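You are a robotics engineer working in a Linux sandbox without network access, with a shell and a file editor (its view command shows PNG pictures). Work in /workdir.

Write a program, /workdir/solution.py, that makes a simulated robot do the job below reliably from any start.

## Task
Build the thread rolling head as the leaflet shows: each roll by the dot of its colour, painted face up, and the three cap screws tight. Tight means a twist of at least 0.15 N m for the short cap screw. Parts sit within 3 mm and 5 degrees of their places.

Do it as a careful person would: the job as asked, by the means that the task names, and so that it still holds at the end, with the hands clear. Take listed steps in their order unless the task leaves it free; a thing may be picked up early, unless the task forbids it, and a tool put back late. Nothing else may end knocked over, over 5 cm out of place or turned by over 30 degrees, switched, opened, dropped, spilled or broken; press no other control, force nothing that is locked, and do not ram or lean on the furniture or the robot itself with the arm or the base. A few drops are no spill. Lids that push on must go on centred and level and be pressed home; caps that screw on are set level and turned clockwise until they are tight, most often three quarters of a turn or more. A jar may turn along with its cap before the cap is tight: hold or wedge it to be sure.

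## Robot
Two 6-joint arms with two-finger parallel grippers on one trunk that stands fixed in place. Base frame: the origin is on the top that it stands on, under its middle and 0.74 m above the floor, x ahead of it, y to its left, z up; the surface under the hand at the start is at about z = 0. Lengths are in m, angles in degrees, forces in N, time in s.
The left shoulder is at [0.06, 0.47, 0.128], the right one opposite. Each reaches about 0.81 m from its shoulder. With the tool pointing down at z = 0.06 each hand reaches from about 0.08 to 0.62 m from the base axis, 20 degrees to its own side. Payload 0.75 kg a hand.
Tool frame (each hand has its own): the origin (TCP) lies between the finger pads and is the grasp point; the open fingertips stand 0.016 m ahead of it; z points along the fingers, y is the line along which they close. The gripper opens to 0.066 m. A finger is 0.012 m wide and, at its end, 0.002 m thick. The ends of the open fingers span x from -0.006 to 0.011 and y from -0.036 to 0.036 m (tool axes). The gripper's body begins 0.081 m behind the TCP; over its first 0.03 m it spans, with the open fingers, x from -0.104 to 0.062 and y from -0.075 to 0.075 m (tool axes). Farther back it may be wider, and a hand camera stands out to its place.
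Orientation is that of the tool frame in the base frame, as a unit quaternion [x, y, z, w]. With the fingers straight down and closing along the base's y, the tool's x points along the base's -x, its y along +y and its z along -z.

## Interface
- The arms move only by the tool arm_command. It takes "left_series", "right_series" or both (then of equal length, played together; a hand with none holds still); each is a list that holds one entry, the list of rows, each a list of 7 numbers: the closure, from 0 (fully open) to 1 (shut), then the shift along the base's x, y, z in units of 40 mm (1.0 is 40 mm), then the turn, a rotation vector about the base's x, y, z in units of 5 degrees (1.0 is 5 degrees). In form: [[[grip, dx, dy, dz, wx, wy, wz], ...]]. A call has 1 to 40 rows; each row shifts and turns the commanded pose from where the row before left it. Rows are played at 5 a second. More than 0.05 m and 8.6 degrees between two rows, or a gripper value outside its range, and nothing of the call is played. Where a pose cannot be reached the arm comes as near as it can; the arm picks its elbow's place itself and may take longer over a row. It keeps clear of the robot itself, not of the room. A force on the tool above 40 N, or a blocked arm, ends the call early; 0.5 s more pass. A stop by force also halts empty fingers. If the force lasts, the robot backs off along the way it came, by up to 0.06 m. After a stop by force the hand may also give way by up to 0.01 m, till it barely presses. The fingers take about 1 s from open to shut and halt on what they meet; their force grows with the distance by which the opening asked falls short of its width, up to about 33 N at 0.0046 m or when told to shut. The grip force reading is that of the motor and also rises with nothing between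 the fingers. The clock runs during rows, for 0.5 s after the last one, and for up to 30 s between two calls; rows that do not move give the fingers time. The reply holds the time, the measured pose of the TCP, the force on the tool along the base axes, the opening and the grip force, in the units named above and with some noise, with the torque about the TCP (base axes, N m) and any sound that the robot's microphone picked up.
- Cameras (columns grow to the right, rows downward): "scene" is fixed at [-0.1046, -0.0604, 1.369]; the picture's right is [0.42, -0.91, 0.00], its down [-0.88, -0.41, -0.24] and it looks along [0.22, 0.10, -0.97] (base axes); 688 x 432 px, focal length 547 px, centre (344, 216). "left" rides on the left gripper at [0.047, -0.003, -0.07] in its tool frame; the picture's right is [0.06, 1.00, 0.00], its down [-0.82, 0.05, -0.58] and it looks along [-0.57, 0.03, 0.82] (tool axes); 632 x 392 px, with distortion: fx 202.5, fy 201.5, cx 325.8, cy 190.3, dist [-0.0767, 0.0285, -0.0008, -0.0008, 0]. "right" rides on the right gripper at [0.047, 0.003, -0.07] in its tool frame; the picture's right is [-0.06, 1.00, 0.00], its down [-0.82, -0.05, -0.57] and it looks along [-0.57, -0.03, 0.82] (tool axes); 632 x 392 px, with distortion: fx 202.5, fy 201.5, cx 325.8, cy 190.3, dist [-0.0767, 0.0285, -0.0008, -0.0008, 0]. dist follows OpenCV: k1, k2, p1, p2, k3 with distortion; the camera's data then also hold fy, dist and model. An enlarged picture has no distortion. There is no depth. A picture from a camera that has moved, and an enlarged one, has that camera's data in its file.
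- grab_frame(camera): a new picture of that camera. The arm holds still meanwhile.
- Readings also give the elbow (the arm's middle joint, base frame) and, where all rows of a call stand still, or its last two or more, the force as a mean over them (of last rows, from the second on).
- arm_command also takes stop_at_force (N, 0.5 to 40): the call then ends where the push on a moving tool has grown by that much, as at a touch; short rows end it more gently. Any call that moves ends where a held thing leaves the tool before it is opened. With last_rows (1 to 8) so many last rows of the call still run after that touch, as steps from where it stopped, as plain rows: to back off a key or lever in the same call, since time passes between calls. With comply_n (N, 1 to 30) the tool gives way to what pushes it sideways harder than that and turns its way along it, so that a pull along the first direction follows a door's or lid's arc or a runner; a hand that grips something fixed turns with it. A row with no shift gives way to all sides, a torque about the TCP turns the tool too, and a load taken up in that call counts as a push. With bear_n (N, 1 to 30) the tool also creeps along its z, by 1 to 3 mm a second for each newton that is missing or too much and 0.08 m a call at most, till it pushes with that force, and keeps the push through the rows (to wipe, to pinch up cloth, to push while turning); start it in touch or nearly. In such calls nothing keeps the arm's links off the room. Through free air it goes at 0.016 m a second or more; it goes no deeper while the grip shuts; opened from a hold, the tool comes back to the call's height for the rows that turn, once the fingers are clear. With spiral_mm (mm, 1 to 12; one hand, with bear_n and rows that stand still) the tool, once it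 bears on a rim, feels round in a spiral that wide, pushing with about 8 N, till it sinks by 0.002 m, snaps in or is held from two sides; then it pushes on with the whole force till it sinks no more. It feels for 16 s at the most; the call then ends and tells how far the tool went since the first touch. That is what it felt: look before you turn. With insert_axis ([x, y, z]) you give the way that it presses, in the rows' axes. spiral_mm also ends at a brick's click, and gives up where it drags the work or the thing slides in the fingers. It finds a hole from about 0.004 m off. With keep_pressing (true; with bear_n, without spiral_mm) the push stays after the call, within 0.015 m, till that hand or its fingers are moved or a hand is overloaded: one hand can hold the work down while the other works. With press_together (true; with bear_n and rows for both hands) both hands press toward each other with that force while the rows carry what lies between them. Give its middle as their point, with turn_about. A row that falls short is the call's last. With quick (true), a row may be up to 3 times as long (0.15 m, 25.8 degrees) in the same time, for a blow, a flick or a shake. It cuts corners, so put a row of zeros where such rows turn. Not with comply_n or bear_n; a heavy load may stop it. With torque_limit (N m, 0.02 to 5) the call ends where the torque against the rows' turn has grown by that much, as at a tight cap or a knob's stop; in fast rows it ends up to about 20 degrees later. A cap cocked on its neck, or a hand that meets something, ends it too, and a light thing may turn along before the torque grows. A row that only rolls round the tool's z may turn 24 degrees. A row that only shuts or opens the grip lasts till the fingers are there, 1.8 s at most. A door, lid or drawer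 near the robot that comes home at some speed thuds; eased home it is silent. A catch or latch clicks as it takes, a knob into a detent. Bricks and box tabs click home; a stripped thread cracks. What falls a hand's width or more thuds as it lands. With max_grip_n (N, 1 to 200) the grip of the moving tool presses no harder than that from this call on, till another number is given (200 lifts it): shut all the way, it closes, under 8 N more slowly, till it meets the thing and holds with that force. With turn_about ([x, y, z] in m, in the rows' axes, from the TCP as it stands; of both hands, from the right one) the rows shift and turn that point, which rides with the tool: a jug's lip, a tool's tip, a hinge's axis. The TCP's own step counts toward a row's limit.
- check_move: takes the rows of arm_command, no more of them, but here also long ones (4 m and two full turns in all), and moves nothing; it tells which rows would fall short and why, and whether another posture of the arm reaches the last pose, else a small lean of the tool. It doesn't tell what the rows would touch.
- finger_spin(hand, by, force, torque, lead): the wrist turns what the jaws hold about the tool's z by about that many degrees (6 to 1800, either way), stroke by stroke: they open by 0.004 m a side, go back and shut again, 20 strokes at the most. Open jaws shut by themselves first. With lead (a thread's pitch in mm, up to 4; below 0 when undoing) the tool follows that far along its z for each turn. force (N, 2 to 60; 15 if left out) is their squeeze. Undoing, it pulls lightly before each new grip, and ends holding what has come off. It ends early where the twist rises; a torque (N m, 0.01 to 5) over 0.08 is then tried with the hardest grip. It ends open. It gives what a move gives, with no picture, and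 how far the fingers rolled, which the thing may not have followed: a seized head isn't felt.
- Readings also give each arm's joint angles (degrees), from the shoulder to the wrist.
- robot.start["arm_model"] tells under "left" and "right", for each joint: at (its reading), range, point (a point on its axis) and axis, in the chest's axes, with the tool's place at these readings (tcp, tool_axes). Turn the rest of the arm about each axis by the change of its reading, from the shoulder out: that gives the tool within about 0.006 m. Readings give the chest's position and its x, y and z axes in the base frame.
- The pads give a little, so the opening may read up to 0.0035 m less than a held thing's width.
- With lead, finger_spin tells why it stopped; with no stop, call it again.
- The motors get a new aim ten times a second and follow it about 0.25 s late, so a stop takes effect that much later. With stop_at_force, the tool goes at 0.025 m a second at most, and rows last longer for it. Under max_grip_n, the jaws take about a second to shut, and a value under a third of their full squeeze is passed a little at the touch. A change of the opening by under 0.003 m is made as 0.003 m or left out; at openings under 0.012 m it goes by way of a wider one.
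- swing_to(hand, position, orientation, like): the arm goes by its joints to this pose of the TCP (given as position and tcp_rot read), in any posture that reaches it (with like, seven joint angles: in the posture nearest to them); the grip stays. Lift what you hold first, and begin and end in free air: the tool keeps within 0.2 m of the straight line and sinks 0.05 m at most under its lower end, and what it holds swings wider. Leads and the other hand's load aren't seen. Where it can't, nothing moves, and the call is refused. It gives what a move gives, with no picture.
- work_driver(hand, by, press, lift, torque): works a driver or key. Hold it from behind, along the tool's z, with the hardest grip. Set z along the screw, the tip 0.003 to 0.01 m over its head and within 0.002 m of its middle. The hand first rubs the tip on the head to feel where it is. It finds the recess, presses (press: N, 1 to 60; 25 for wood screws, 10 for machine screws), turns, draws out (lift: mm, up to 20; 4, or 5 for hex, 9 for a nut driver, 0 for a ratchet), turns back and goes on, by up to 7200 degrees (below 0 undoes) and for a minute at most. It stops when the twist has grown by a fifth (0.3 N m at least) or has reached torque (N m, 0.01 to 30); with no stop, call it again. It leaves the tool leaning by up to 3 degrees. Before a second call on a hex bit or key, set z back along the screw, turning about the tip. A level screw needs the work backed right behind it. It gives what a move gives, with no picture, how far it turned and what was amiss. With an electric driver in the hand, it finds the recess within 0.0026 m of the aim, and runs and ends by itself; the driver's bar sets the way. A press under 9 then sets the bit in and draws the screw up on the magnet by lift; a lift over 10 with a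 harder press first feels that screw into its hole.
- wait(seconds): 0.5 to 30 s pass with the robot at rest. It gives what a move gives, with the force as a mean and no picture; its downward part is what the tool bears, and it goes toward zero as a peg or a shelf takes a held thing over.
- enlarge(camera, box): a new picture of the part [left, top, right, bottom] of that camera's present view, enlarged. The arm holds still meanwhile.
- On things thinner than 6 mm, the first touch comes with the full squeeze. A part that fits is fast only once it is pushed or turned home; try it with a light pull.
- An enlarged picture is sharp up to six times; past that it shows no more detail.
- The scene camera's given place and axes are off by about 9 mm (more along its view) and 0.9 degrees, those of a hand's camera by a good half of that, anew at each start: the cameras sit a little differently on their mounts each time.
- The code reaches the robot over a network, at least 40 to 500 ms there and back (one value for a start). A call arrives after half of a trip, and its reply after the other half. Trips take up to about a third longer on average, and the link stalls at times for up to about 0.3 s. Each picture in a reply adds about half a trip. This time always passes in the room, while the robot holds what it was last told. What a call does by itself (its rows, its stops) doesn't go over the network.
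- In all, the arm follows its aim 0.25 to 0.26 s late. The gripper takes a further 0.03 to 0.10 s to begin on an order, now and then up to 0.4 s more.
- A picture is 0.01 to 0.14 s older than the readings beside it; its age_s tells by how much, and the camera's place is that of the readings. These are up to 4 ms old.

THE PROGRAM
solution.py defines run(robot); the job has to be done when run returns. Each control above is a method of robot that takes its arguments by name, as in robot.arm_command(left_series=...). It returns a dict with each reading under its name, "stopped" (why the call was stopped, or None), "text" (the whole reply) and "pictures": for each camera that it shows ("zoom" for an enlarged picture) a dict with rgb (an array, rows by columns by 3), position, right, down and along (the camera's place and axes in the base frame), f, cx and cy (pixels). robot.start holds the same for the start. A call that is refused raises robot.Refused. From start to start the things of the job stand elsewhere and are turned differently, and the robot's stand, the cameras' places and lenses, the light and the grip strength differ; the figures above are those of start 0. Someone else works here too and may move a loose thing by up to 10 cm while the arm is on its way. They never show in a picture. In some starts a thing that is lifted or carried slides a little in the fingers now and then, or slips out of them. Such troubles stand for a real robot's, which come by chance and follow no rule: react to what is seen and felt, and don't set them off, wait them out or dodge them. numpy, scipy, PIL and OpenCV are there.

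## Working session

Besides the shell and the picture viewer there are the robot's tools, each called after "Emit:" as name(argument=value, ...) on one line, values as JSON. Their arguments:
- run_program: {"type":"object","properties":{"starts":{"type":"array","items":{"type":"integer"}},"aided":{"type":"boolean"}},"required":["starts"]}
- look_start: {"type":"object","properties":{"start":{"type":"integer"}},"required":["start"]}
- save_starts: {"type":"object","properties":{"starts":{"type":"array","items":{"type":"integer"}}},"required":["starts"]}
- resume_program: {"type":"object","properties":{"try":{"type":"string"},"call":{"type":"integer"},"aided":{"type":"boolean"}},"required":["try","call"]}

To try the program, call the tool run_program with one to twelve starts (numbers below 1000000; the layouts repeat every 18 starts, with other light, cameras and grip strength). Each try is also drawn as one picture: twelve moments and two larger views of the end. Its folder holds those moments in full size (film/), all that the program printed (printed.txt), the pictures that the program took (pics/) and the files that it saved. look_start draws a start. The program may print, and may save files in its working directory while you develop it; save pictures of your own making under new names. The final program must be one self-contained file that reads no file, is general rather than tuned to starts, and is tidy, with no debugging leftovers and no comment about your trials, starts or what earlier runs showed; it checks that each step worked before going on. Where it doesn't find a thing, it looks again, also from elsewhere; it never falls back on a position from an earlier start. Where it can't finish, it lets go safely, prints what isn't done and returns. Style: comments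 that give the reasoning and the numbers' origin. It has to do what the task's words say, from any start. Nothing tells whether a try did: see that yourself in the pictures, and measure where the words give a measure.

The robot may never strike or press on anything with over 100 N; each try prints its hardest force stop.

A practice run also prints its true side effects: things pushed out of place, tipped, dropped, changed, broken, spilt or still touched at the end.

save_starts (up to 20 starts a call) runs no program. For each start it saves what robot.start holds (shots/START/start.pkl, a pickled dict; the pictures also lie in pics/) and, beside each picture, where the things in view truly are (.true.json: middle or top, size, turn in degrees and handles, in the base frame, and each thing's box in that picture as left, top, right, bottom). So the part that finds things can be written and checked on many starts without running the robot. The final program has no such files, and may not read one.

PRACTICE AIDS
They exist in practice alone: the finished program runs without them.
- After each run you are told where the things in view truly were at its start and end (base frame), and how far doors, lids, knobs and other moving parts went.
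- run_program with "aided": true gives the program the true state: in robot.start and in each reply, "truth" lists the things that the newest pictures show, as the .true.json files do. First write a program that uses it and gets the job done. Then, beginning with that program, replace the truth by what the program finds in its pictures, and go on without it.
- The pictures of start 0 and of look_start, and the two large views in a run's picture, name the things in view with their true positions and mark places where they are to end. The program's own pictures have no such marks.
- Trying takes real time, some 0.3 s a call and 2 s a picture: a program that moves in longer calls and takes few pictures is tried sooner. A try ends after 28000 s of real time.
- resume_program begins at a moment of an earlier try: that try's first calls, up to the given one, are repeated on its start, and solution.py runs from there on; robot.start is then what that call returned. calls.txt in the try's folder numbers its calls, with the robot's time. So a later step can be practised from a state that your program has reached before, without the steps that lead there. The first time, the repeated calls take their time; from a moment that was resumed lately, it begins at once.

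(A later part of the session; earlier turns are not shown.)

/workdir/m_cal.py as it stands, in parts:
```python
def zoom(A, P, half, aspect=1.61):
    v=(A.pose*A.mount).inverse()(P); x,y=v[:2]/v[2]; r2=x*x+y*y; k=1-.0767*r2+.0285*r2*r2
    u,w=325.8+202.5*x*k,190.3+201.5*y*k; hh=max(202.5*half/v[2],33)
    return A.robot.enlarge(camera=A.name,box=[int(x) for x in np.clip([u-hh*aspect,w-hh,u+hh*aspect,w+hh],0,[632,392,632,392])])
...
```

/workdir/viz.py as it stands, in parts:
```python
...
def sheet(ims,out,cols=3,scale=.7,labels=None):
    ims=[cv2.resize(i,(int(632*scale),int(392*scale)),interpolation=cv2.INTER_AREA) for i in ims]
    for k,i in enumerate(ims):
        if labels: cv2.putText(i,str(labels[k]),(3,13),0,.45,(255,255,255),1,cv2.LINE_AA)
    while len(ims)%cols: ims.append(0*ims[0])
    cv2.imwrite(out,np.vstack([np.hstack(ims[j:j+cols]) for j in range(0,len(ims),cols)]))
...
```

Emit:
run_program(starts=[100,101,102,103,104,105,106,107,108,109,110,111], aided=false)

```text
start 100: the program ran to its end; ended at 1585 s after 865 calls; force stops 0; side effects: none; picture: runs/029_start100/film.png
truly, at the start (base frame, m): rolling head body middle [0.256, 0.09, 0.035], turned -70.0 degrees; roll spindle middle [0.463, 0.148, 0.036], turned -81.0 degrees; bronze thrust ring middle [0.16, 0.231, 0.004], turned 30.0 degrees; red thread roll middle [0.138, 0.0, 0.013], turned -10.0 degrees; roll spindle middle [0.47, 0.105, 0.036], turned -81.0 degrees; bronze thrust ring middle [0.277, 0.217, 0.004], turned -98.0 degrees; yellow thread roll middle [0.212, -0.259, 0.013], turned 74.0 degrees; roll spindle middle [0.477, 0.061, 0.036], turned -81.0 degrees; bronze thrust ring middle [0.209, 0.451, 0.004], turned 10.0 degrees; blue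 thread roll middle [0.251, -0.105, 0.013], turned 119.0 degrees; front plate middle [0.414, 0.38, 0.011], turned -24.0 degrees; short cap screw middle [0.36, 0.076, 0.005], turned 82.0 degrees; short cap screw middle [0.305, -0.204, 0.005], turned 58.0 degrees; short cap screw middle [0.229, -0.171, 0.005], turned 15.0 degrees; yellow hex key middle [0.37, -0.196, 0.065], turned 0.0 degrees; screw block middle [0.37, -0.13, 0.028], turned -90.0 degrees
truly, at the end (base frame, m): rolling head body middle [0.256, 0.09, 0.035], turned -70.0 degrees; roll spindle middle [0.23, 0.08, 0.052], turned -115.0 degrees; bronze thrust ring middle [0.23, 0.08, 0.038], turned 56.0 degrees; red thread roll middle [0.23, 0.081, 0.056], turned -50.0 degrees; roll spindle middle [0.278, 0.072, 0.052], turned -145.0 degrees; bronze thrust ring middle [0.261, 0.118, 0.038], turned -93.0 degrees; yellow thread roll middle [0.261, 0.118, 0.056], turned 28.0 degrees; roll spindle middle [0.261, 0.118, 0.052], turned -132.0 degrees; bronze thrust ring middle [0.278, 0.072, 0.038], turned -16.0 degrees; blue thread roll middle [0.278, 0.072, 0.056], turned -162.0 degrees; front plate middle [0.263, 0.093, 0.08], turned -70.0 degrees; short cap screw middle [0.221, 0.119, 0.071], turned -41.0 degrees; short cap screw middle [0.298, 0.106, 0.071], turned -101.0 degrees; short cap screw middle [0.248, 0.046, 0.071], turned -78.0 degrees; yellow hex key middle [0.37, -0.196, 0.065], turned 0.0 degrees
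Trouble: the left arm was stopped: stopped in row 4 (left hand): the held thing left the tool; the commanded pose is now the measured one
Trouble: the fingers missed the yellow roll
Trouble: the right arm was stopped: stopped in row 9 (right hand): the held thing left the tool; the commanded pose is now the measured one
Screw 1 is tight, at a twist of 0.26 N m.
Screw 2 is tight, at a twist of 0.24 N m.
Screw 3 is tight, at a twist of 0.24 N m.
The head is built and its screws are tight.

start 101: the program ran to its end; ended at 1547 s after 833 calls; force stops 0; side effects: none; picture: runs/029_start101/film.png
truly, at the start (base frame, m): rolling head body middle [0.152, 0.111, 0.035], turned -46.0 degrees; roll spindle middle [0.318, 0.212, 0.036], turned -104.0 degrees; bronze thrust ring middle [0.428, 0.149, 0.004], turned 122.0 degrees; red thread roll middle [0.201, -0.193, 0.013], turned 98.0 degrees; roll spindle middle [0.308, 0.169, 0.036], turned -104.0 degrees; bronze thrust ring middle [0.425, 0.212, 0.004], turned -22.0 degrees; yellow thread roll middle [0.259, -0.1, 0.013], turned -81.0 degrees; roll spindle middle [0.297, 0.126, 0.036], turned -104.0 degrees; bronze thrust ring middle [0.409, 0.077, 0.004], turned 125.0 degrees; blue thread roll middle [0.174, -0.06, 0.013], turned 3.0 degrees; front plate middle [0.259, 0.38, 0.011], turned -130.0 degrees; short cap screw middle [0.312, -0.021, 0.005], turned -29.0 degrees; short cap screw middle [0.448, -0.06, 0.005], turned -29.0 degrees; short cap screw middle [0.204, -0.117, 0.005], turned 37.0 degrees; yellow hex key middle [0.37, -0.196, 0.065], turned 0.0 degrees; screw block middle [0.37, -0.13, 0.028], turned -90.0 degrees
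truly, at the end (base frame, m): rolling head body middle [0.189, 0.117, 0.035], turned -43.0 degrees; roll spindle middle [0.181, 0.144, 0.052], turned -58.0 degrees; bronze thrust ring middle [0.216, 0.111, 0.038], turned 94.0 degrees; red thread roll middle [0.17, 0.097, 0.056], turned 99.0 degrees; roll spindle middle [0.216, 0.111, 0.052], turned -133.0 degrees; bronze thrust ring middle [0.181, 0.144, 0.038], turned -6.0 degrees; yellow thread roll middle [0.181, 0.143, 0.056], turned -78.0 degrees; roll spindle middle [0.17, 0.097, 0.052], turned -88.0 degrees; bronze thrust ring middle [0.17, 0.097, 0.038], turned 74.0 degrees; blue thread roll middle [0.216, 0.111, 0.056], turned -9.0 degrees; front plate middle [0.191, 0.11, 0.08], turned -164.0 degrees; short cap screw middle [0.202, 0.074, 0.071], turned -1.0 degrees; short cap screw middle [0.219, 0.15, 0.071], turned -41.0 degrees; short cap screw middle [0.145, 0.127, 0.071], turned 63.0 degrees; yellow hex key middle [0.37, -0.196, 0.065], turned 0.0 degrees; spindle block middle [0.308, 0.169, 0.011], turned -104.0 degrees
Trouble: the fingers missed the plate
Screw 1 is tight, at a twist of 0.23 N m.
Screw 2 is tight, at a twist of 0.21 N m.
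Screw 3 is tight, at a twist of 0.22 N m.
The head is built and its screws are tight.

start 102: the program ran to its end; ended at 1440 s after 712 calls; force stops 0; side effects: none; picture: runs/029_start102/film.png
truly, at the start (base frame, m): rolling head body middle [0.265, 0.076, 0.035], turned -99.0 degrees; roll spindle middle [0.456, 0.184, 0.036], turned -103.0 degrees; bronze thrust ring middle [0.181, 0.408, 0.004], turned 22.0 degrees; red thread roll middle [0.164, -0.057, 0.013], turned 27.0 degrees; roll spindle middle [0.446, 0.141, 0.036], turned -103.0 degrees; bronze thrust ring middle [0.324, 0.183, 0.004], turned 11.0 degrees; yellow thread roll middle [0.281, -0.24, 0.013], turned -24.0 degrees; roll spindle middle [0.436, 0.098, 0.036], turned -103.0 degrees; bronze thrust ring middle [0.362, 0.314, 0.004], turned 72.0 degrees; blue thread roll middle [0.16, 0.034, 0.013], turned 80.0 degrees; front plate middle [0.51, 0.387, 0.011], turned 51.0 degrees; short cap screw middle [0.448, -0.004, 0.005], turned -66.0 degrees; short cap screw middle [0.387, -0.1, 0.019], turned -94.0 degrees; short cap screw middle [0.461, -0.156, 0.005], turned -143.0 degrees; yellow hex key middle [0.381, -0.188, 0.065], turned -4.0 degrees; spindle block middle [0.446, 0.141, 0.011], turned -103.0 degrees
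truly, at the end (base frame, m): rolling head body middle [0.265, 0.076, 0.035], turned -99.0 degrees; roll spindle middle [0.283, 0.097, 0.052], turned -128.0 degrees; bronze thrust ring middle [0.275, 0.049, 0.038], turned -17.0 degrees; red thread roll middle [0.237, 0.08, 0.056], turned 93.0 degrees; roll spindle middle [0.237, 0.08, 0.052], turned -128.0 degrees; bronze thrust ring middle [0.283, 0.098, 0.038], turned 2.0 degrees; yellow thread roll middle [0.283, 0.097, 0.056], turned -61.0 degrees; roll spindle middle [0.275, 0.049, 0.052], turned -100.0 degrees; bronze thrust ring middle [0.238, 0.08, 0.038], turned 18.0 degrees; blue thread roll middle [0.275, 0.049, 0.056], turned 100.0 degrees; front plate middle [0.263, 0.083, 0.08], turned 21.0 degrees; short cap screw middle [0.249, 0.118, 0.071], turned -60.0 degrees; short cap screw middle [0.236, 0.041, 0.071], turned 6.0 degrees; short cap screw middle [0.309, 0.069, 0.071], turned -57.0 degrees; yellow hex key middle [0.381, -0.188, 0.065], turned -4.0 degrees
Screw 1 is tight, at a twist of 0.24 N m.
Screw 2 is tight, at a twist of 0.29 N m.
Screw 3 is tight, at a twist of 0.25 N m.
The head is built and its screws are tight.

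start 103: the program ran to its end; ended at 2823 s after 1733 calls; force stops 0; side effects: none; picture: runs/029_start103/film.png
truly, at the start (base frame, m): rolling head body middle [0.244, 0.086, 0.035], turned -97.0 degrees; roll spindle middle [0.45, 0.256, 0.036], turned -112.0 degrees; bronze thrust ring middle [0.229, 0.393, 0.004], turned -173.0 degrees; red thread roll middle [0.189, -0.104, 0.013], turned 158.0 degrees; roll spindle middle [0.433, 0.215, 0.036], turned -112.0 degrees; bronze thrust ring middle [0.368, 0.075, 0.004], turned -85.0 degrees; yellow thread roll middle [0.237, -0.221, 0.013], turned 57.0 degrees; roll spindle middle [0.416, 0.174, 0.036], turned -112.0 degrees; bronze thrust ring middle [0.281, 0.263, 0.004], turned 76.0 degrees; blue thread roll middle [0.226, -0.024, 0.013], turned -75.0 degrees; front plate middle [0.295, 0.52, 0.011], turned 21.0 degrees; short cap screw middle [0.462, -0.071, 0.005], turned -4.0 degrees; short cap screw middle [0.432, -0.018, 0.005], turned 94.0 degrees; short cap screw middle [0.448, -0.241, 0.005], turned -10.0 degrees; yellow hex key middle [0.35, -0.201, 0.065], turned -2.0 degrees; screw block middle [0.352, -0.135, 0.028], turned -92.0 degrees
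truly, at the end (base frame, m): rolling head body middle [0.244, 0.086, 0.035], turned -97.0 degrees; roll spindle middle [0.453, 0.254, 0.036], turned -123.0 degrees; bronze thrust ring middle [0.229, 0.393, 0.004], turned -173.0 degrees; red thread roll middle [0.189, -0.104, 0.013], turned 158.0 degrees; roll spindle middle [0.261, 0.109, 0.052], turned -53.0 degrees; bronze thrust ring middle [0.368, 0.075, 0.004], turned -85.0 degrees; yellow thread roll middle [0.237, -0.221, 0.013], turned 57.0 degrees; roll spindle middle [0.217, 0.09, 0.052], turned -98.0 degrees; bronze thrust ring middle [0.281, 0.263, 0.004], turned 76.0 degrees; blue thread roll middle [0.226, -0.024, 0.013], turned -75.0 degrees; front plate middle [0.295, 0.52, 0.011], turned 21.0 degrees; short cap screw middle [0.462, -0.071, 0.005], turned -4.0 degrees; short cap screw middle [0.432, -0.018, 0.005], turned 94.0 degrees; short cap screw middle [0.448, -0.241, 0.005], turned -10.0 degrees; yellow hex key middle [0.35, -0.201, 0.065], turned -2.0 degrees; spindle block middle [0.433, 0.215, 0.011], turned -112.0 degrees
Trouble: the left arm was stopped: stopped in row 8 (left hand): the held thing left the tool; the commanded pose is now the measured one
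Trouble: the spindle is not where it was
Trouble: the spindle is not where it was
Trouble: the spindle is not where it was
Trouble: the spindle is not where it was
Trouble: the spindle is not where it was
Trouble: the spindle is not where it was
Trouble: the spindle is not where it was
Trouble: the spindle is not where it was
Trouble: the spindle is not where it was
Trouble: the spindle is not where it was
Trouble: the spindle is not where it was
Trouble: the spindle is not where it was
Not done: spindle 2 is not on; ring 1 is not on; ring 2 is not on; ring 3 is not on; red roll 1 is not on; blue roll 2 is not on; yellow roll 3 is not on; plate 1 is not on; screw 1 is not on; screw 2 is not on; screw 3 is not on; screw 1 is not tight; screw 2 is not tight; screw 3 is not tight

start 104: the program ran to its end; ended at 1592 s after 777 calls; force stops 0; side effects: none; picture: runs/029_start104/film.png
truly, at the start (base frame, m): rolling head body middle [0.266, 0.051, 0.035], turned -91.0 degrees; roll spindle middle [0.329, 0.248, 0.036], turned -92.0 degrees; bronze thrust ring middle [0.176, 0.256, 0.004], turned -154.0 degrees; red thread roll middle [0.254, -0.145, 0.013], turned -64.0 degrees; roll spindle middle [0.328, 0.204, 0.036], turned -92.0 degrees; bronze thrust ring middle [0.092, 0.289, 0.004], turned 24.0 degrees; yellow thread roll middle [0.148, -0.1, 0.013], turned 147.0 degrees; roll spindle middle [0.326, 0.16, 0.036], turned -92.0 degrees; bronze thrust ring middle [0.264, 0.348, 0.004], turned -11.0 degrees; blue thread roll middle [0.229, -0.056, 0.013], turned 126.0 degrees; front plate middle [0.386, 0.374, 0.011], turned -180.0 degrees; short cap screw middle [0.425, 0.126, 0.005], turned 2.0 degrees; short cap screw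 middle [0.38, 0.028, 0.005], turned -27.0 degrees; short cap screw middle [0.493, -0.022, 0.005], turned -12.0 degrees; yellow hex key middle [0.37, -0.196, 0.065], turned 0.0 degrees; screw block middle [0.37, -0.13, 0.028], turned -90.0 degrees
truly, at the end (base frame, m): rolling head body middle [0.265, 0.051, 0.035], turned -92.0 degrees; roll spindle middle [0.237, 0.053, 0.052], turned -137.0 degrees; bronze thrust ring middle [0.28, 0.075, 0.038], turned -156.0 degrees; red thread roll middle [0.237, 0.053, 0.056], turned -50.0 degrees; roll spindle middle [0.28, 0.075, 0.052], turned -62.0 degrees; bronze thrust ring middle [0.279, 0.026, 0.038], turned -67.0 degrees; yellow thread roll middle [0.28, 0.074, 0.056], turned -170.0 degrees; roll spindle middle [0.278, 0.026, 0.052], turned -32.0 degrees; bronze thrust ring middle [0.237, 0.053, 0.038], turned -42.0 degrees; blue thread roll middle [0.279, 0.027, 0.056], turned 64.0 degrees; front plate middle [0.262, 0.058, 0.08], turned 27.0 degrees; short cap screw middle [0.31, 0.049, 0.071], turned -10.0 degrees; short cap screw middle [0.244, 0.091, 0.071], turned -36.0 degrees; short cap screw middle [0.241, 0.013, 0.071], turned -67.0 degrees; yellow hex key middle [0.37, -0.196, 0.065], turned 0.0 degrees; spindle block middle [0.328, 0.204, 0.011], turned -92.0 degrees
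Trouble: the fingers missed the yellow roll
Screw 1 is tight, at a twist of 0.30 N m.
Screw 2 is tight, at a twist of 0.29 N m.
Screw 3 is tight, at a twist of 0.29 N m.
The head is built and its screws are tight.

start 105: the program ran to its end; ended at 1468 s after 752 calls; force stops 0; side effects: none; picture: runs/029_start105/film.png
truly, at the start (base frame, m): rolling head body middle [0.213, 0.102, 0.035], turned 104.0 degrees; roll spindle middle [0.359, 0.157, 0.036], turned -108.0 degrees; bronze thrust ring middle [0.458, -0.025, 0.004], turned 22.0 degrees; red thread roll middle [0.186, -0.065, 0.013], turned -2.0 degrees; roll spindle middle [0.346, 0.115, 0.036], turned -108.0 degrees; bronze thrust ring middle [0.274, 0.362, 0.004], turned -119.0 degrees; yellow thread roll middle [0.138, -0.161, 0.013], turned 13.0 degrees; roll spindle middle [0.332, 0.073, 0.036], turned -108.0 degrees; bronze thrust ring middle [0.509, 0.176, 0.004], turned -38.0 degrees; blue thread roll middle [0.305, -0.051, 0.013], turned -73.0 degrees; front plate middle [0.402, 0.4, 0.011], turned -49.0 degrees; short cap screw middle [0.391, 0.002, 0.005], turned -149.0 degrees; short cap screw middle [0.209, -0.135, 0.005], turned -60.0 degrees; short cap screw middle [0.37, -0.152, 0.019], turned -90.0 degrees; yellow hex key middle [0.37, -0.196, 0.065], turned 0.0 degrees; spindle block middle [0.346, 0.115, 0.011], turned -108.0 degrees
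truly, at the end (base frame, m): rolling head body middle [0.213, 0.102, 0.035], turned 104.0 degrees; roll spindle middle [0.206, 0.076, 0.052], turned -76.0 degrees; red thread roll middle [0.241, 0.109, 0.056], turned 70.0 degrees; roll spindle middle [0.241, 0.109, 0.052], turned -122.0 degrees; bronze thrust ring middle [0.241, 0.109, 0.038], turned -151.0 degrees; yellow thread roll middle [0.206, 0.076, 0.056], turned -3.0 degrees; roll spindle middle [0.194, 0.123, 0.052], turned -167.0 degrees; bronze thrust ring middle [0.194, 0.122, 0.038], turned -115.0 degrees; blue thread roll middle [0.195, 0.122, 0.056], turned 179.0 degrees; front plate middle [0.219, 0.096, 0.08], turned -137.0 degrees; short cap screw middle [0.226, 0.146, 0.071], turned -52.0 degrees; short cap screw middle [0.17, 0.092, 0.071], turned -100.0 degrees; short cap screw middle [0.244, 0.07, 0.071], turned 38.0 degrees; yellow hex key middle [0.37, -0.196, 0.065], turned 0.0 degrees
Screw 1 is tight, at a twist of 0.25 N m.
Screw 2 is tight, at a twist of 0.30 N m.
Screw 3 is tight, at a twist of 0.26 N m.
The head is built and its screws are tight.

start 106: the program ran to its end; ended at 1569 s after 809 calls; force stops 0; side effects: none; picture: runs/029_start106/film.png
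truly, at the start (base frame, m): rolling head body middle [0.253, 0.061, 0.035], turned -92.0 degrees; roll spindle middle [0.451, 0.125, 0.036], turned -93.0 degrees; bronze thrust ring middle [0.246, 0.297, 0.004], turned -21.0 degrees; red thread roll middle [0.17, -0.054, 0.013], turned 114.0 degrees; roll spindle middle [0.448, 0.081, 0.036], turned -93.0 degrees; bronze thrust ring middle [0.249, 0.176, 0.004], turned -135.0 degrees; yellow thread roll middle [0.398, -0.29, 0.013], turned -146.0 degrees; roll spindle middle [0.446, 0.038, 0.036], turned -93.0 degrees; bronze thrust ring middle [0.137, 0.342, 0.004], turned 47.0 degrees; blue thread roll middle [0.269, -0.045, 0.013], turned -77.0 degrees; front plate middle [0.402, 0.281, 0.011], turned -168.0 degrees; short cap screw middle [0.357, 0.003, 0.005], turned 156.0 degrees; short cap screw middle [0.442, -0.043, 0.005], turned 44.0 degrees; short cap screw middle [0.205, -0.113, 0.005], turned -138.0 degrees; yellow hex key middle [0.37, -0.196, 0.065], turned 0.0 degrees; spindle block middle [0.448, 0.081, 0.011], turned -93.0 degrees
truly, at the end (base frame, m): rolling head body middle [0.254, 0.061, 0.035], turned -93.0 degrees; roll spindle middle [0.226, 0.062, 0.052], turned -168.0 degrees; bronze thrust ring middle [0.269, 0.085, 0.038], turned -55.0 degrees; red thread roll middle [0.226, 0.062, 0.056], turned -173.0 degrees; roll spindle middle [0.266, 0.036, 0.052], turned 178.0 degrees; bronze thrust ring middle [0.225, 0.063, 0.038], turned -137.0 degrees; yellow thread roll middle [0.269, 0.085, 0.056], turned -148.0 degrees; roll spindle middle [0.269, 0.085, 0.052], turned -94.0 degrees; blue thread roll middle [0.266, 0.036, 0.056], turned -20.0 degrees; front plate middle [0.262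, 0.061, 0.08], turned -93.0 degrees; short cap screw middle [0.229, 0.023, 0.071], turned -34.0 degrees; short cap screw middle [0.298, 0.059, 0.071], turned -95.0 degrees; short cap screw middle [0.233, 0.101, 0.071], turned -63.0 degrees; yellow hex key middle [0.37, -0.196, 0.065], turned 0.0 degrees
Screw 1 is tight, at a twist of 0.18 N m.
Screw 2 is tight, at a twist of 0.19 N m.
Screw 3 is tight, at a twist of 0.18 N m.
The head is built and its screws are tight.

start 107: the program ran to its end; ended at 1630 s after 877 calls; force stops 0; side effects: none; picture: runs/029_start107/film.png
truly, at the start (base frame, m): rolling head body middle [0.265, 0.064, 0.035], turned 101.0 degrees; roll spindle middle [0.408, 0.21, 0.036], turned -88.0 degrees; bronze thrust ring middle [0.216, 0.287, 0.004], turned -48.0 degrees; red thread roll middle [0.188, -0.134, 0.013], turned -5.0 degrees; roll spindle middle [0.409, 0.166, 0.036], turned -88.0 degrees; bronze thrust ring middle [0.245, 0.184, 0.004], turned -121.0 degrees; yellow thread roll middle [0.245, -0.191, 0.013], turned -175.0 degrees; roll spindle middle [0.41, 0.122, 0.036], turned -88.0 degrees; bronze thrust ring middle [0.307, 0.386, 0.004], turned 88.0 degrees; blue thread roll middle [0.223, -0.044, 0.013], turned -124.0 degrees; front plate middle [0.314, 0.488, 0.011], turned -33.0 degrees; short cap screw middle [0.385, 0.024, 0.005], turned 85.0 degrees; short cap screw middle [0.471, -0.116, 0.005], turned 21.0 degrees; short cap screw middle [0.457, -0.161, 0.005], turned -64.0 degrees; yellow hex key middle [0.37, -0.196, 0.065], turned 0.0 degrees; spindle block middle [0.409, 0.166, 0.011], turned -88.0 degrees
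truly, at the end (base frame, m): rolling head body middle [0.265, 0.065, 0.035], turned 101.0 degrees; roll spindle middle [0.247, 0.086, 0.052], turned -149.0 degrees; bronze thrust ring middle [0.247, 0.086, 0.038], turned -112.0 degrees; red thread roll middle [0.293, 0.07, 0.056], turned 31.0 degrees; roll spindle middle [0.256, 0.038, 0.052], turned -79.0 degrees; bronze thrust ring middle [0.292, 0.069, 0.038], turned -126.0 degrees; yellow thread roll middle [0.256, 0.038, 0.056], turned -165.0 degrees; roll spindle middle [0.292, 0.07, 0.052], turned -124.0 degrees; bronze thrust ring middle [0.256, 0.038, 0.038], turned 54.0 degrees; blue thread roll middle [0.247, 0.086, 0.056], turned -36.0 degrees; front plate middle [0.27, 0.059, 0.08], turned -139.0 degrees; short cap screw middle [0.28, 0.107, 0.071], turned -82.0 degrees; short cap screw middle [0.221, 0.056, 0.071], turned -96.0 degrees; short cap screw middle [0.294, 0.03, 0.071], turned -78.0 degrees; yellow hex key middle [0.37, -0.196, 0.065], turned 0.0 degrees; spindle block middle [0.409, 0.166, 0.011], turned -88.0 degrees
Trouble: the left arm was stopped: stopped in row 10 (left hand): the held thing left the tool; the commanded pose is now the measured one
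Trouble: the right arm was stopped: stopped in row 11 (right hand): the held thing left the tool; the commanded pose is now the measured one
Screw 1 is tight, at a twist of 0.20 N m.
Screw 2 is tight, at a twist of 0.18 N m.
Screw 3 is tight, at a twist of 0.21 N m.
The head is built and its screws are tight.

start 108: the program ran to its end; ended at 1554 s after 798 calls; force stops 0; side effects: none; picture: runs/029_start108/film.png
truly, at the start (base frame, m): rolling head body middle [0.316, 0.064, 0.035], turned -87.0 degrees; roll spindle middle [0.425, 0.147, 0.036], turned -51.0 degrees; bronze thrust ring middle [0.194, 0.411, 0.004], turned -166.0 degrees; red thread roll middle [0.209, -0.097, 0.013], turned 80.0 degrees; roll spindle middle [0.452, 0.113, 0.036], turned -51.0 degrees; bronze thrust ring middle [0.491, 0.362, 0.004], turned -26.0 degrees; yellow thread roll middle [0.102, -0.143, 0.013], turned 123.0 degrees; roll spindle middle [0.48, 0.078, 0.036], turned -51.0 degrees; bronze thrust ring middle [0.33, 0.168, 0.004], turned 162.0 degrees; blue thread roll middle [0.329, -0.054, 0.013], turned 168.0 degrees; front plate middle [0.348, 0.453, 0.011], turned -18.0 degrees; short cap screw middle [0.412, -0.061, 0.019], turned -71.0 degrees; short cap screw middle [0.426, -0.103, 0.019], turned -71.0 degrees; short cap screw middle [0.333, -0.179, 0.005], turned -47.0 degrees; yellow hex key middle [0.454, -0.186, 0.065], turned 19.0 degrees; spindle block middle [0.452, 0.113, 0.011], turned -51.0 degrees
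truly, at the end (base frame, m): rolling head body middle [0.316, 0.064, 0.035], turned -87.0 degrees; roll spindle middle [0.288, 0.063, 0.052], turned -87.0 degrees; bronze thrust ring middle [0.331, 0.04, 0.038], turned 91.0 degrees; red thread roll middle [0.288, 0.062, 0.056], turned 53.0 degrees; roll spindle middle [0.331, 0.04, 0.052], turned -118.0 degrees; bronze thrust ring middle [0.288, 0.063, 0.038], turned -68.0 degrees; yellow thread roll middle [0.328, 0.089, 0.056], turned 66.0 degrees; roll spindle middle [0.328, 0.089, 0.052], turned -53.0 degrees; bronze thrust ring middle [0.329, 0.089, 0.038], turned 163.0 degrees; blue thread roll middle [0.331, 0.04, 0.056], turned -144.0 degrees; front plate middle [0.323, 0.065, 0.08], turned -87.0 degrees; short cap screw middle [0.296, 0.024, 0.071], turned -75.0 degrees; short cap screw middle [0.361, 0.067, 0.071], turned -9.0 degrees; short cap screw middle [0.291, 0.102, 0.071], turned -118.0 degrees; yellow hex key middle [0.454, -0.186, 0.065], turned 19.0 degrees
Screw 1 is tight, at a twist of 0.19 N m.
Screw 2 is tight, at a twist of 0.18 N m.
Screw 3 is tight, at a twist of 0.21 N m.
The head is built and its screws are tight.

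start 109: the program ran to its end; ended at 1565 s after 867 calls; force stops 0; side effects: none; picture: runs/029_start109/film.png
truly, at the start (base frame, m): rolling head body middle [0.201, 0.254, 0.035], turned -133.0 degrees; roll spindle middle [0.347, 0.21, 0.036], turned -94.0 degrees; bronze thrust ring middle [0.373, 0.063, 0.004], turned -23.0 degrees; red thread roll middle [0.136, -0.07, 0.013], turned -174.0 degrees; roll spindle middle [0.344, 0.166, 0.036], turned -94.0 degrees; bronze thrust ring middle [0.278, 0.059, 0.004], turned 90.0 degrees; yellow thread roll middle [0.387, -0.224, 0.013], turned 101.0 degrees; roll spindle middle [0.341, 0.122, 0.036], turned -94.0 degrees; bronze thrust ring middle [0.249, 0.141, 0.004], turned 20.0 degrees; blue thread roll middle [0.174, 0.02, 0.013], turned -128.0 degrees; front plate middle [0.275, 0.428, 0.011], turned 158.0 degrees; short cap screw middle [0.446, 0.04, 0.005], turned -40.0 degrees; short cap screw middle [0.364, -0.007, 0.005], turned 132.0 degrees; short cap screw middle [0.46, -0.143, 0.005], turned -12.0 degrees; yellow hex key middle [0.313, -0.203, 0.065], turned 4.0 degrees; screw block middle [0.308, -0.137, 0.028], turned -86.0 degrees
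truly, at the end (base frame, m): rolling head body middle [0.201, 0.251, 0.035], turned -130.0 degrees; roll spindle middle [0.228, 0.26, 0.052], turned -116.0 degrees; bronze thrust ring middle [0.228, 0.26, 0.038], turned -18.0 degrees; red thread roll middle [0.18, 0.269, 0.056], turned -156.0 degrees; roll spindle middle [0.196, 0.223, 0.052], turned -70.0 degrees; bronze thrust ring middle [0.196, 0.223, 0.038], turned 104.0 degrees; yellow thread roll middle [0.228, 0.26, 0.056], turned 91.0 degrees; roll spindle middle [0.18, 0.269, 0.052], turned -152.0 degrees; bronze thrust ring middle [0.18, 0.269, 0.038], turned -26.0 degrees; blue thread roll middle [0.196, 0.223, 0.056], turned -113.0 degrees; front plate middle [0.194, 0.247, 0.08], turned 109.0 degrees; short cap screw middle [0.235, 0.222, 0.071], turned -90.0 degrees; short cap screw middle [0.209, 0.295, 0.071], turned -3.0 degrees; short cap screw middle [0.159, 0.236, 0.071], turned -108.0 degrees; yellow hex key middle [0.313, -0.203, 0.065], turned 4.0 degrees; spindle block middle [0.344, 0.166, 0.011], turned -94.0 degrees
Trouble: the screw catches on its way down
Trouble: the right arm was stopped: stopped in row 5 (right hand): the held thing left the tool; the commanded pose is now the measured one
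Screw 1 is tight, at a twist of 0.30 N m.
Screw 2 is tight, at a twist of 0.29 N m.
Screw 3 is tight, at a twist of 0.27 N m.
The head is built and its screws are tight.

start 110: the program ran to its end; ended at 1437 s after 794 calls; force stops 0; side effects: none; picture: runs/029_start110/film.png
truly, at the start (base frame, m): rolling head body middle [0.176, 0.084, 0.035], turned -132.0 degrees; roll spindle middle [0.317, 0.24, 0.036], turned -102.0 degrees; bronze thrust ring middle [0.255, 0.496, 0.004], turned -108.0 degrees; red thread roll middle [0.128, -0.227, 0.013], turned 156.0 degrees; roll spindle middle [0.308, 0.197, 0.036], turned -102.0 degrees; bronze thrust ring middle [0.386, 0.301, 0.004], turned -57.0 degrees; yellow thread roll middle [0.333, -0.299, 0.013], turned -156.0 degrees; roll spindle middle [0.299, 0.154, 0.036], turned -102.0 degrees; bronze thrust ring middle [0.141, 0.281, 0.004], turned 177.0 degrees; blue thread roll middle [0.135, -0.066, 0.013], turned -24.0 degrees; front plate middle [0.435, 0.403, 0.011], turned -31.0 degrees; short cap screw middle [0.174, -0.128, 0.005], turned 80.0 degrees; short cap screw middle [0.279, -0.097, 0.005], turned -92.0 degrees; short cap screw middle [0.319, -0.146, 0.005], turned -58.0 degrees; yellow hex key middle [0.373, -0.1, 0.065], turned 1.0 degrees; screw block middle [0.373, -0.034, 0.028], turned -89.0 degrees
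truly, at the end (base frame, m): rolling head body middle [0.2, 0.069, 0.035], turned -132.0 degrees; roll spindle middle [0.179, 0.088, 0.052], turned 169.0 degrees; bronze thrust ring middle [0.179, 0.088, 0.038], turned 150.0 degrees; red thread roll middle [0.179, 0.088, 0.056], turned 103.0 degrees; roll spindle middle [0.194, 0.042, 0.052], turned -72.0 degrees; bronze thrust ring middle [0.227, 0.078, 0.038], turned -89.0 degrees; yellow thread roll middle [0.227, 0.078, 0.056], turned -118.0 degrees; roll spindle middle [0.227, 0.078, 0.052], turned -117.0 degrees; bronze thrust ring middle [0.194, 0.042, 0.038], turned -166.0 degrees; blue thread roll middle [0.194, 0.042, 0.056], turned -82.0 degrees; front plate middle [0.202, 0.077, 0.08], turned -12.0 degrees; short cap screw middle [0.157, 0.055, 0.071], turned -59.0 degrees; short cap screw middle [0.209, 0.113, 0.071], turned -44.0 degrees; short cap screw middle [0.233, 0.039, 0.071], turned -76.0 degrees; spindle block middle [0.308, 0.197, 0.011], turned -102.0 degrees; yellow hex key middle [0.373, -0.1, 0.065], turned 1.0 degrees
Trouble: the right arm was stopped: stopped in row 9 (right hand): the held thing left the tool; the commanded pose is now the measured one
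Screw 1 is tight, at a twist of 0.22 N m.
Screw 2 is tight, at a twist of 0.26 N m.
Screw 3 is tight, at a twist of 0.23 N m.
The head is built and its screws are tight.

start 111: the program ran to its end; ended at 829 s after 504 calls; force stops 0; side effects: rh screw2 is still touched; picture: runs/029_start111/film.png
truly, at the start (base frame, m): rolling head body middle [0.156, 0.161, 0.035], turned -110.0 degrees; roll spindle middle [0.417, 0.263, 0.036], turned -104.0 degrees; bronze thrust ring middle [0.19, 0.339, 0.004], turned -133.0 degrees; red thread roll middle [0.154, -0.175, 0.013], turned -14.0 degrees; roll spindle middle [0.407, 0.22, 0.036], turned -104.0 degrees; bronze thrust ring middle [0.184, 0.267, 0.004], turned 92.0 degrees; yellow thread roll middle [0.281, -0.141, 0.013], turned 140.0 degrees; roll spindle middle [0.396, 0.177, 0.036], turned -104.0 degrees; bronze thrust ring middle [0.288, 0.301, 0.004], turned -170.0 degrees; blue thread roll middle [0.157, 0.053, 0.013], turned -81.0 degrees; front plate middle [0.534, 0.382, 0.011], turned -150.0 degrees; short cap screw middle [0.359, 0.101, 0.005], turned -62.0 degrees; short cap screw middle [0.436, -0.03, 0.019], turned -91.0 degrees; short cap screw middle [0.41, -0.177, 0.005], turned 176.0 degrees; yellow hex key middle [0.435, -0.118, 0.065], turned -1.0 degrees; spindle block middle [0.407, 0.22, 0.011], turned -104.0 degrees
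truly, at the end (base frame, m): rolling head body middle [0.186, 0.166, 0.035], turned -108.0 degrees; roll spindle middle [0.159, 0.175, 0.052], turned 177.0 degrees; bronze thrust ring middle [0.192, 0.139, 0.038], turned -92.0 degrees; red thread roll middle [0.159, 0.174, 0.056], turned -48.0 degrees; roll spindle middle [0.192, 0.139, 0.052], turned -49.0 degrees; yellow thread roll middle [0.207, 0.184, 0.056], turned 77.0 degrees; roll spindle middle [0.207, 0.185, 0.052], turned -109.0 degrees; bronze thrust ring middle [0.159, 0.175, 0.038], turned 155.0 degrees; blue thread roll middle [0.192, 0.139, 0.056], turned -68.0 degrees; front plate middle [0.193, 0.163, 0.08], turned -108.0 degrees; short cap screw middle [0.229, 0.152, 0.079], turned -5.0 degrees; short cap screw middle [0.177, 0.21, 0.079], turned -96.0 degrees; short cap screw middle [0.09, 0.025, 0.122], turned -63.0 degrees; yellow hex key middle [0.435, -0.118, 0.065], turned -1.0 degrees; screw block middle [0.436, -0.052, 0.028], turned -91.0 degrees; spindle block middle [0.406, 0.22, 0.011], turned -104.0 degrees
Trouble: the ring is not in the fingers as it was taken
Trouble: the ring is not in the fingers as it was taken
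Trouble: the screw cannot be put on as it is held
Trouble: there is no free way
Trouble: the head is nowhere to be seen
Trouble: there is no free way
Trouble: the head is nowhere to be seen
Trouble: there is no free way
Trouble: the head is nowhere to be seen
Trouble: there is no free way
Trouble: the head is nowhere to be seen
Trouble: there is no free way
Trouble: the head is nowhere to be seen
Trouble: there is no free way
Trouble: the head is nowhere to be seen
Trouble: there is no free way
Trouble: the head is nowhere to be seen
Trouble: there is no free way
Trouble: the head is nowhere to be seen
Trouble: there is no free way
Trouble: there is no free way
Not done: screw 3 is not on; screw 1 is not tight; screw 2 is not tight; screw 3 is not tight
```

```bash
cd /workdir; ls runs/029_start103 runs/029_start103/pics | head -24; sed -n 1,6p runs/029_start103/calls.txt | cut -c1-400; cat runs/029_start103/pics/$(ls runs/029_start103/pics | grep json | sed -n 9p); echo; tail -62 runs/029_start111/calls.txt | cut -c1-150 | head -50
```

```text
runs/029_start103:
calls.txt
film
film.png
pics
printed.txt
solution.py

runs/029_start103/pics:
000_left.json
000_left.png
000_right.json
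000_right.png
000_scene.json
000_scene.png
003_zoom.json
003_zoom.png
005_zoom.json
005_zoom.png
006_zoom.json
006_zoom.png
008_zoom.json
008_zoom.png
009_zoom.json
1 2.9 s arm_command
2 5.0 s arm_command
3 5.2 s enlarge
4 5.5 s enlarge
5 5.9 s enlarge
6 7.6 s arm_command
{"position": [0.2554, 0.2771, 0.4004], "right": [-0.0635, 0.998, -0.0004], "down": [0.8354, 0.0535, 0.5471], "along": [0.5459, 0.0344, -0.8371], "f": 353.6, "cx": 76.2, "cy": 351.3, "age_s": 0.048}
443 695.2 s arm_command
444 697.4 s arm_command
445 698.3 s arm_command
446 700.1 s arm_command
447 700.1 s enlarge
448 707.6 s arm_command
449 709.6 s arm_command
450 716.0 s arm_command
451 716.0 s enlarge
452 717.3 s arm_command
453 719.6 s arm_command
454 721.6 s arm_command
455 723.6 s arm_command
456 725.1 s arm_command
457 727.5 s arm_command
458 736.1 s arm_command
459 737.7 s arm_command
460 737.7 s enlarge
461 739.9 s arm_command
462 742.1 s arm_command
463 743.5 s arm_command
464 745.8 s arm_command
465 753.3 s arm_command
466 755.1 s arm_command
467 755.1 s enlarge
468 757.0 s arm_command
469 759.3 s arm_command
470 761.3 s arm_command
471 763.3 s arm_command
472 764.6 s arm_command
473 767.0 s arm_command
474 775.7 s arm_command
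475 777.9 s arm_command
476 777.9 s enlarge
477 778.0 s enlarge
478 779.6 s wait
479 780.8 s arm_command
480 782.4 s wait
481 785.5 s wait
482 786.6 s arm_command
483 788.2 s wait
484 791.4 s wait
485 792.5 s arm_command
486 794.1 s wait
487 797.3 s wait
488 798.5 s arm_command
489 800.0 s wait
490 803.2 s wait
491 804.4 s arm_command
492 805.9 s wait
```

View /workdir/runs/029_start111/film.png

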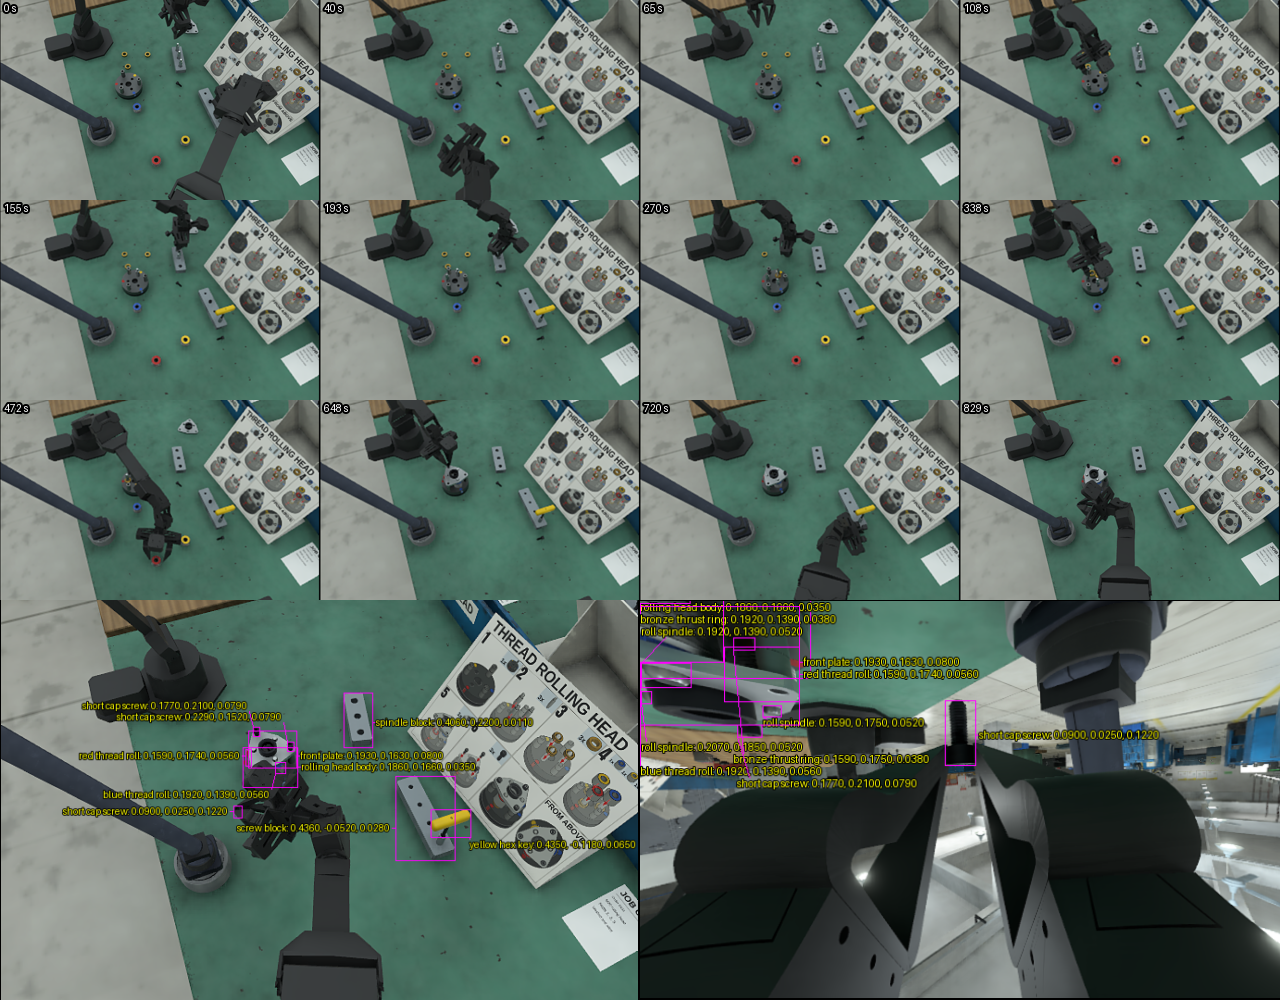

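```bash
cd /workdir; cat > pc.py <<'E'
# pc.py RUN out.png cols scale call#... : pictures of a run without a log, by call number ; no numbers: list the enlarge calls
import sys,glob,cv2,numpy as np
from viz import sheet
def pics(run):
    calls=[l.split() for l in open(run+'/calls.txt')]; en=[int(c[0]) for c in calls if c[3]=='enlarge']
    fs=sorted([f for f in glob.glob(run+'/pics/*zoom.png')],key=lambda f:int(f.split('/')[-1].split('_')[0]))
    return dict(zip(en,fs)),{int(c[0]):float(c[1]) for c in calls}
if __name__=='__main__':
    P,T=pics(sys.argv[1])
    if len(sys.argv)<3: print(len(P),list(P)); sys.exit()
    idx=[int(x) for x in sys.argv[5:]]
    sheet([(255*(cv2.imread(P[i])/255)**.7).astype('u1') for i in idx],sys.argv[2],int(sys.argv[3]),float(sys.argv[4]),idx)
E
python3 pc.py runs/029_start103 | cut -c1-900; grep -n wait runs/029_start103/calls.txt | awk 'NR%2==1{printf "%s ",$1}'; echo; python3 pc.py runs/029_start111;  grep -n wait runs/029_start111/calls.txt | awk 'NR%2==1{printf "%s ",$1}'
```

```text
1056 [3, 4, 5, 7, 8, 9, 11, 12, 13, 16, 17, 18, 20, 21, 22, 24, 25, 26, 28, 30, 32, 34, 36, 38, 40, 42, 45, 47, 49, 51, 53, 55, 57, 59, 61, 74, 75, 76, 78, 79, 80, 82, 83, 84, 87, 88, 89, 91, 92, 93, 95, 96, 97, 100, 107, 108, 109, 111, 112, 113, 115, 116, 117, 120, 121, 122, 124, 125, 126, 128, 129, 130, 132, 134, 137, 139, 141, 143, 145, 147, 149, 151, 153, 155, 157, 159, 161, 164, 166, 168, 171, 172, 173, 175, 176, 177, 179, 180, 181, 183, 184, 185, 187, 188, 189, 191, 192, 193, 195, 196, 197, 199, 200, 201, 203, 204, 205, 208, 209, 210, 212, 213, 214, 216, 217, 218, 220, 221, 222, 224, 225, 226, 228, 229, 230, 232, 233, 234, 236, 237, 238, 240, 241, 242, 245, 252, 253, 254, 256, 257, 258, 260, 261, 262, 265, 266, 267, 269, 270, 271, 273, 274, 275,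 277, 279, 282, 284, 286, 288, 290, 292, 294, 296, 298, 300, 302, 304, 306, 309, 311, 313, 316, 317, 318, 320, 321, 322, 324, 325, 326, 328
68:68 101:101 246:246 391:391 580:580 719:719 870:870 1009:1009 1154:1154 1299:1299 1444:1444 1589:1589 1728:1728 
143 [3, 4, 5, 7, 8, 9, 11, 12, 13, 16, 17, 18, 20, 21, 22, 24, 25, 26, 28, 30, 32, 34, 36, 38, 40, 42, 45, 47, 49, 51, 53, 55, 57, 59, 61, 72, 74, 82, 83, 86, 95, 97, 105, 106, 109, 118, 120, 128, 129, 132, 141, 143, 151, 152, 155, 164, 166, 174, 177, 186, 187, 188, 190, 191, 192, 194, 195, 196, 199, 200, 201, 203, 204, 205, 207, 208, 209, 212, 220, 223, 232, 233, 234, 236, 237, 238, 240, 241, 242, 245, 246, 247, 249, 250, 251, 253, 254, 255, 258, 266, 267, 270, 279, 281, 290, 291, 294, 303, 305, 313, 314, 317, 326, 328, 336, 337, 340, 351, 353, 362, 363, 366, 375, 377, 385, 386, 389, 397, 399, 407, 408, 411, 423, 425, 433, 434, 437, 447, 451, 460, 467, 476, 477]
175:175 221:221 478:478 481:481 484:484 487:487 490:490 493:493 496:496 499:499 502:502 
```

```bash
cd /workdir; python3 pc.py runs/029_start103 v/a.png 3 .62 61 100 245 75 79 390;  python3 pc.py runs/029_start111 v/b.png 3 .62 166 174 212 220 266 476; python3 -c "
import cv2,numpy as np
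cv2.imwrite('v/a.png',np.vstack([cv2.imread('v/a.png'),cv2.imread('v/b.png')]))"
```

```text
(no output)
```

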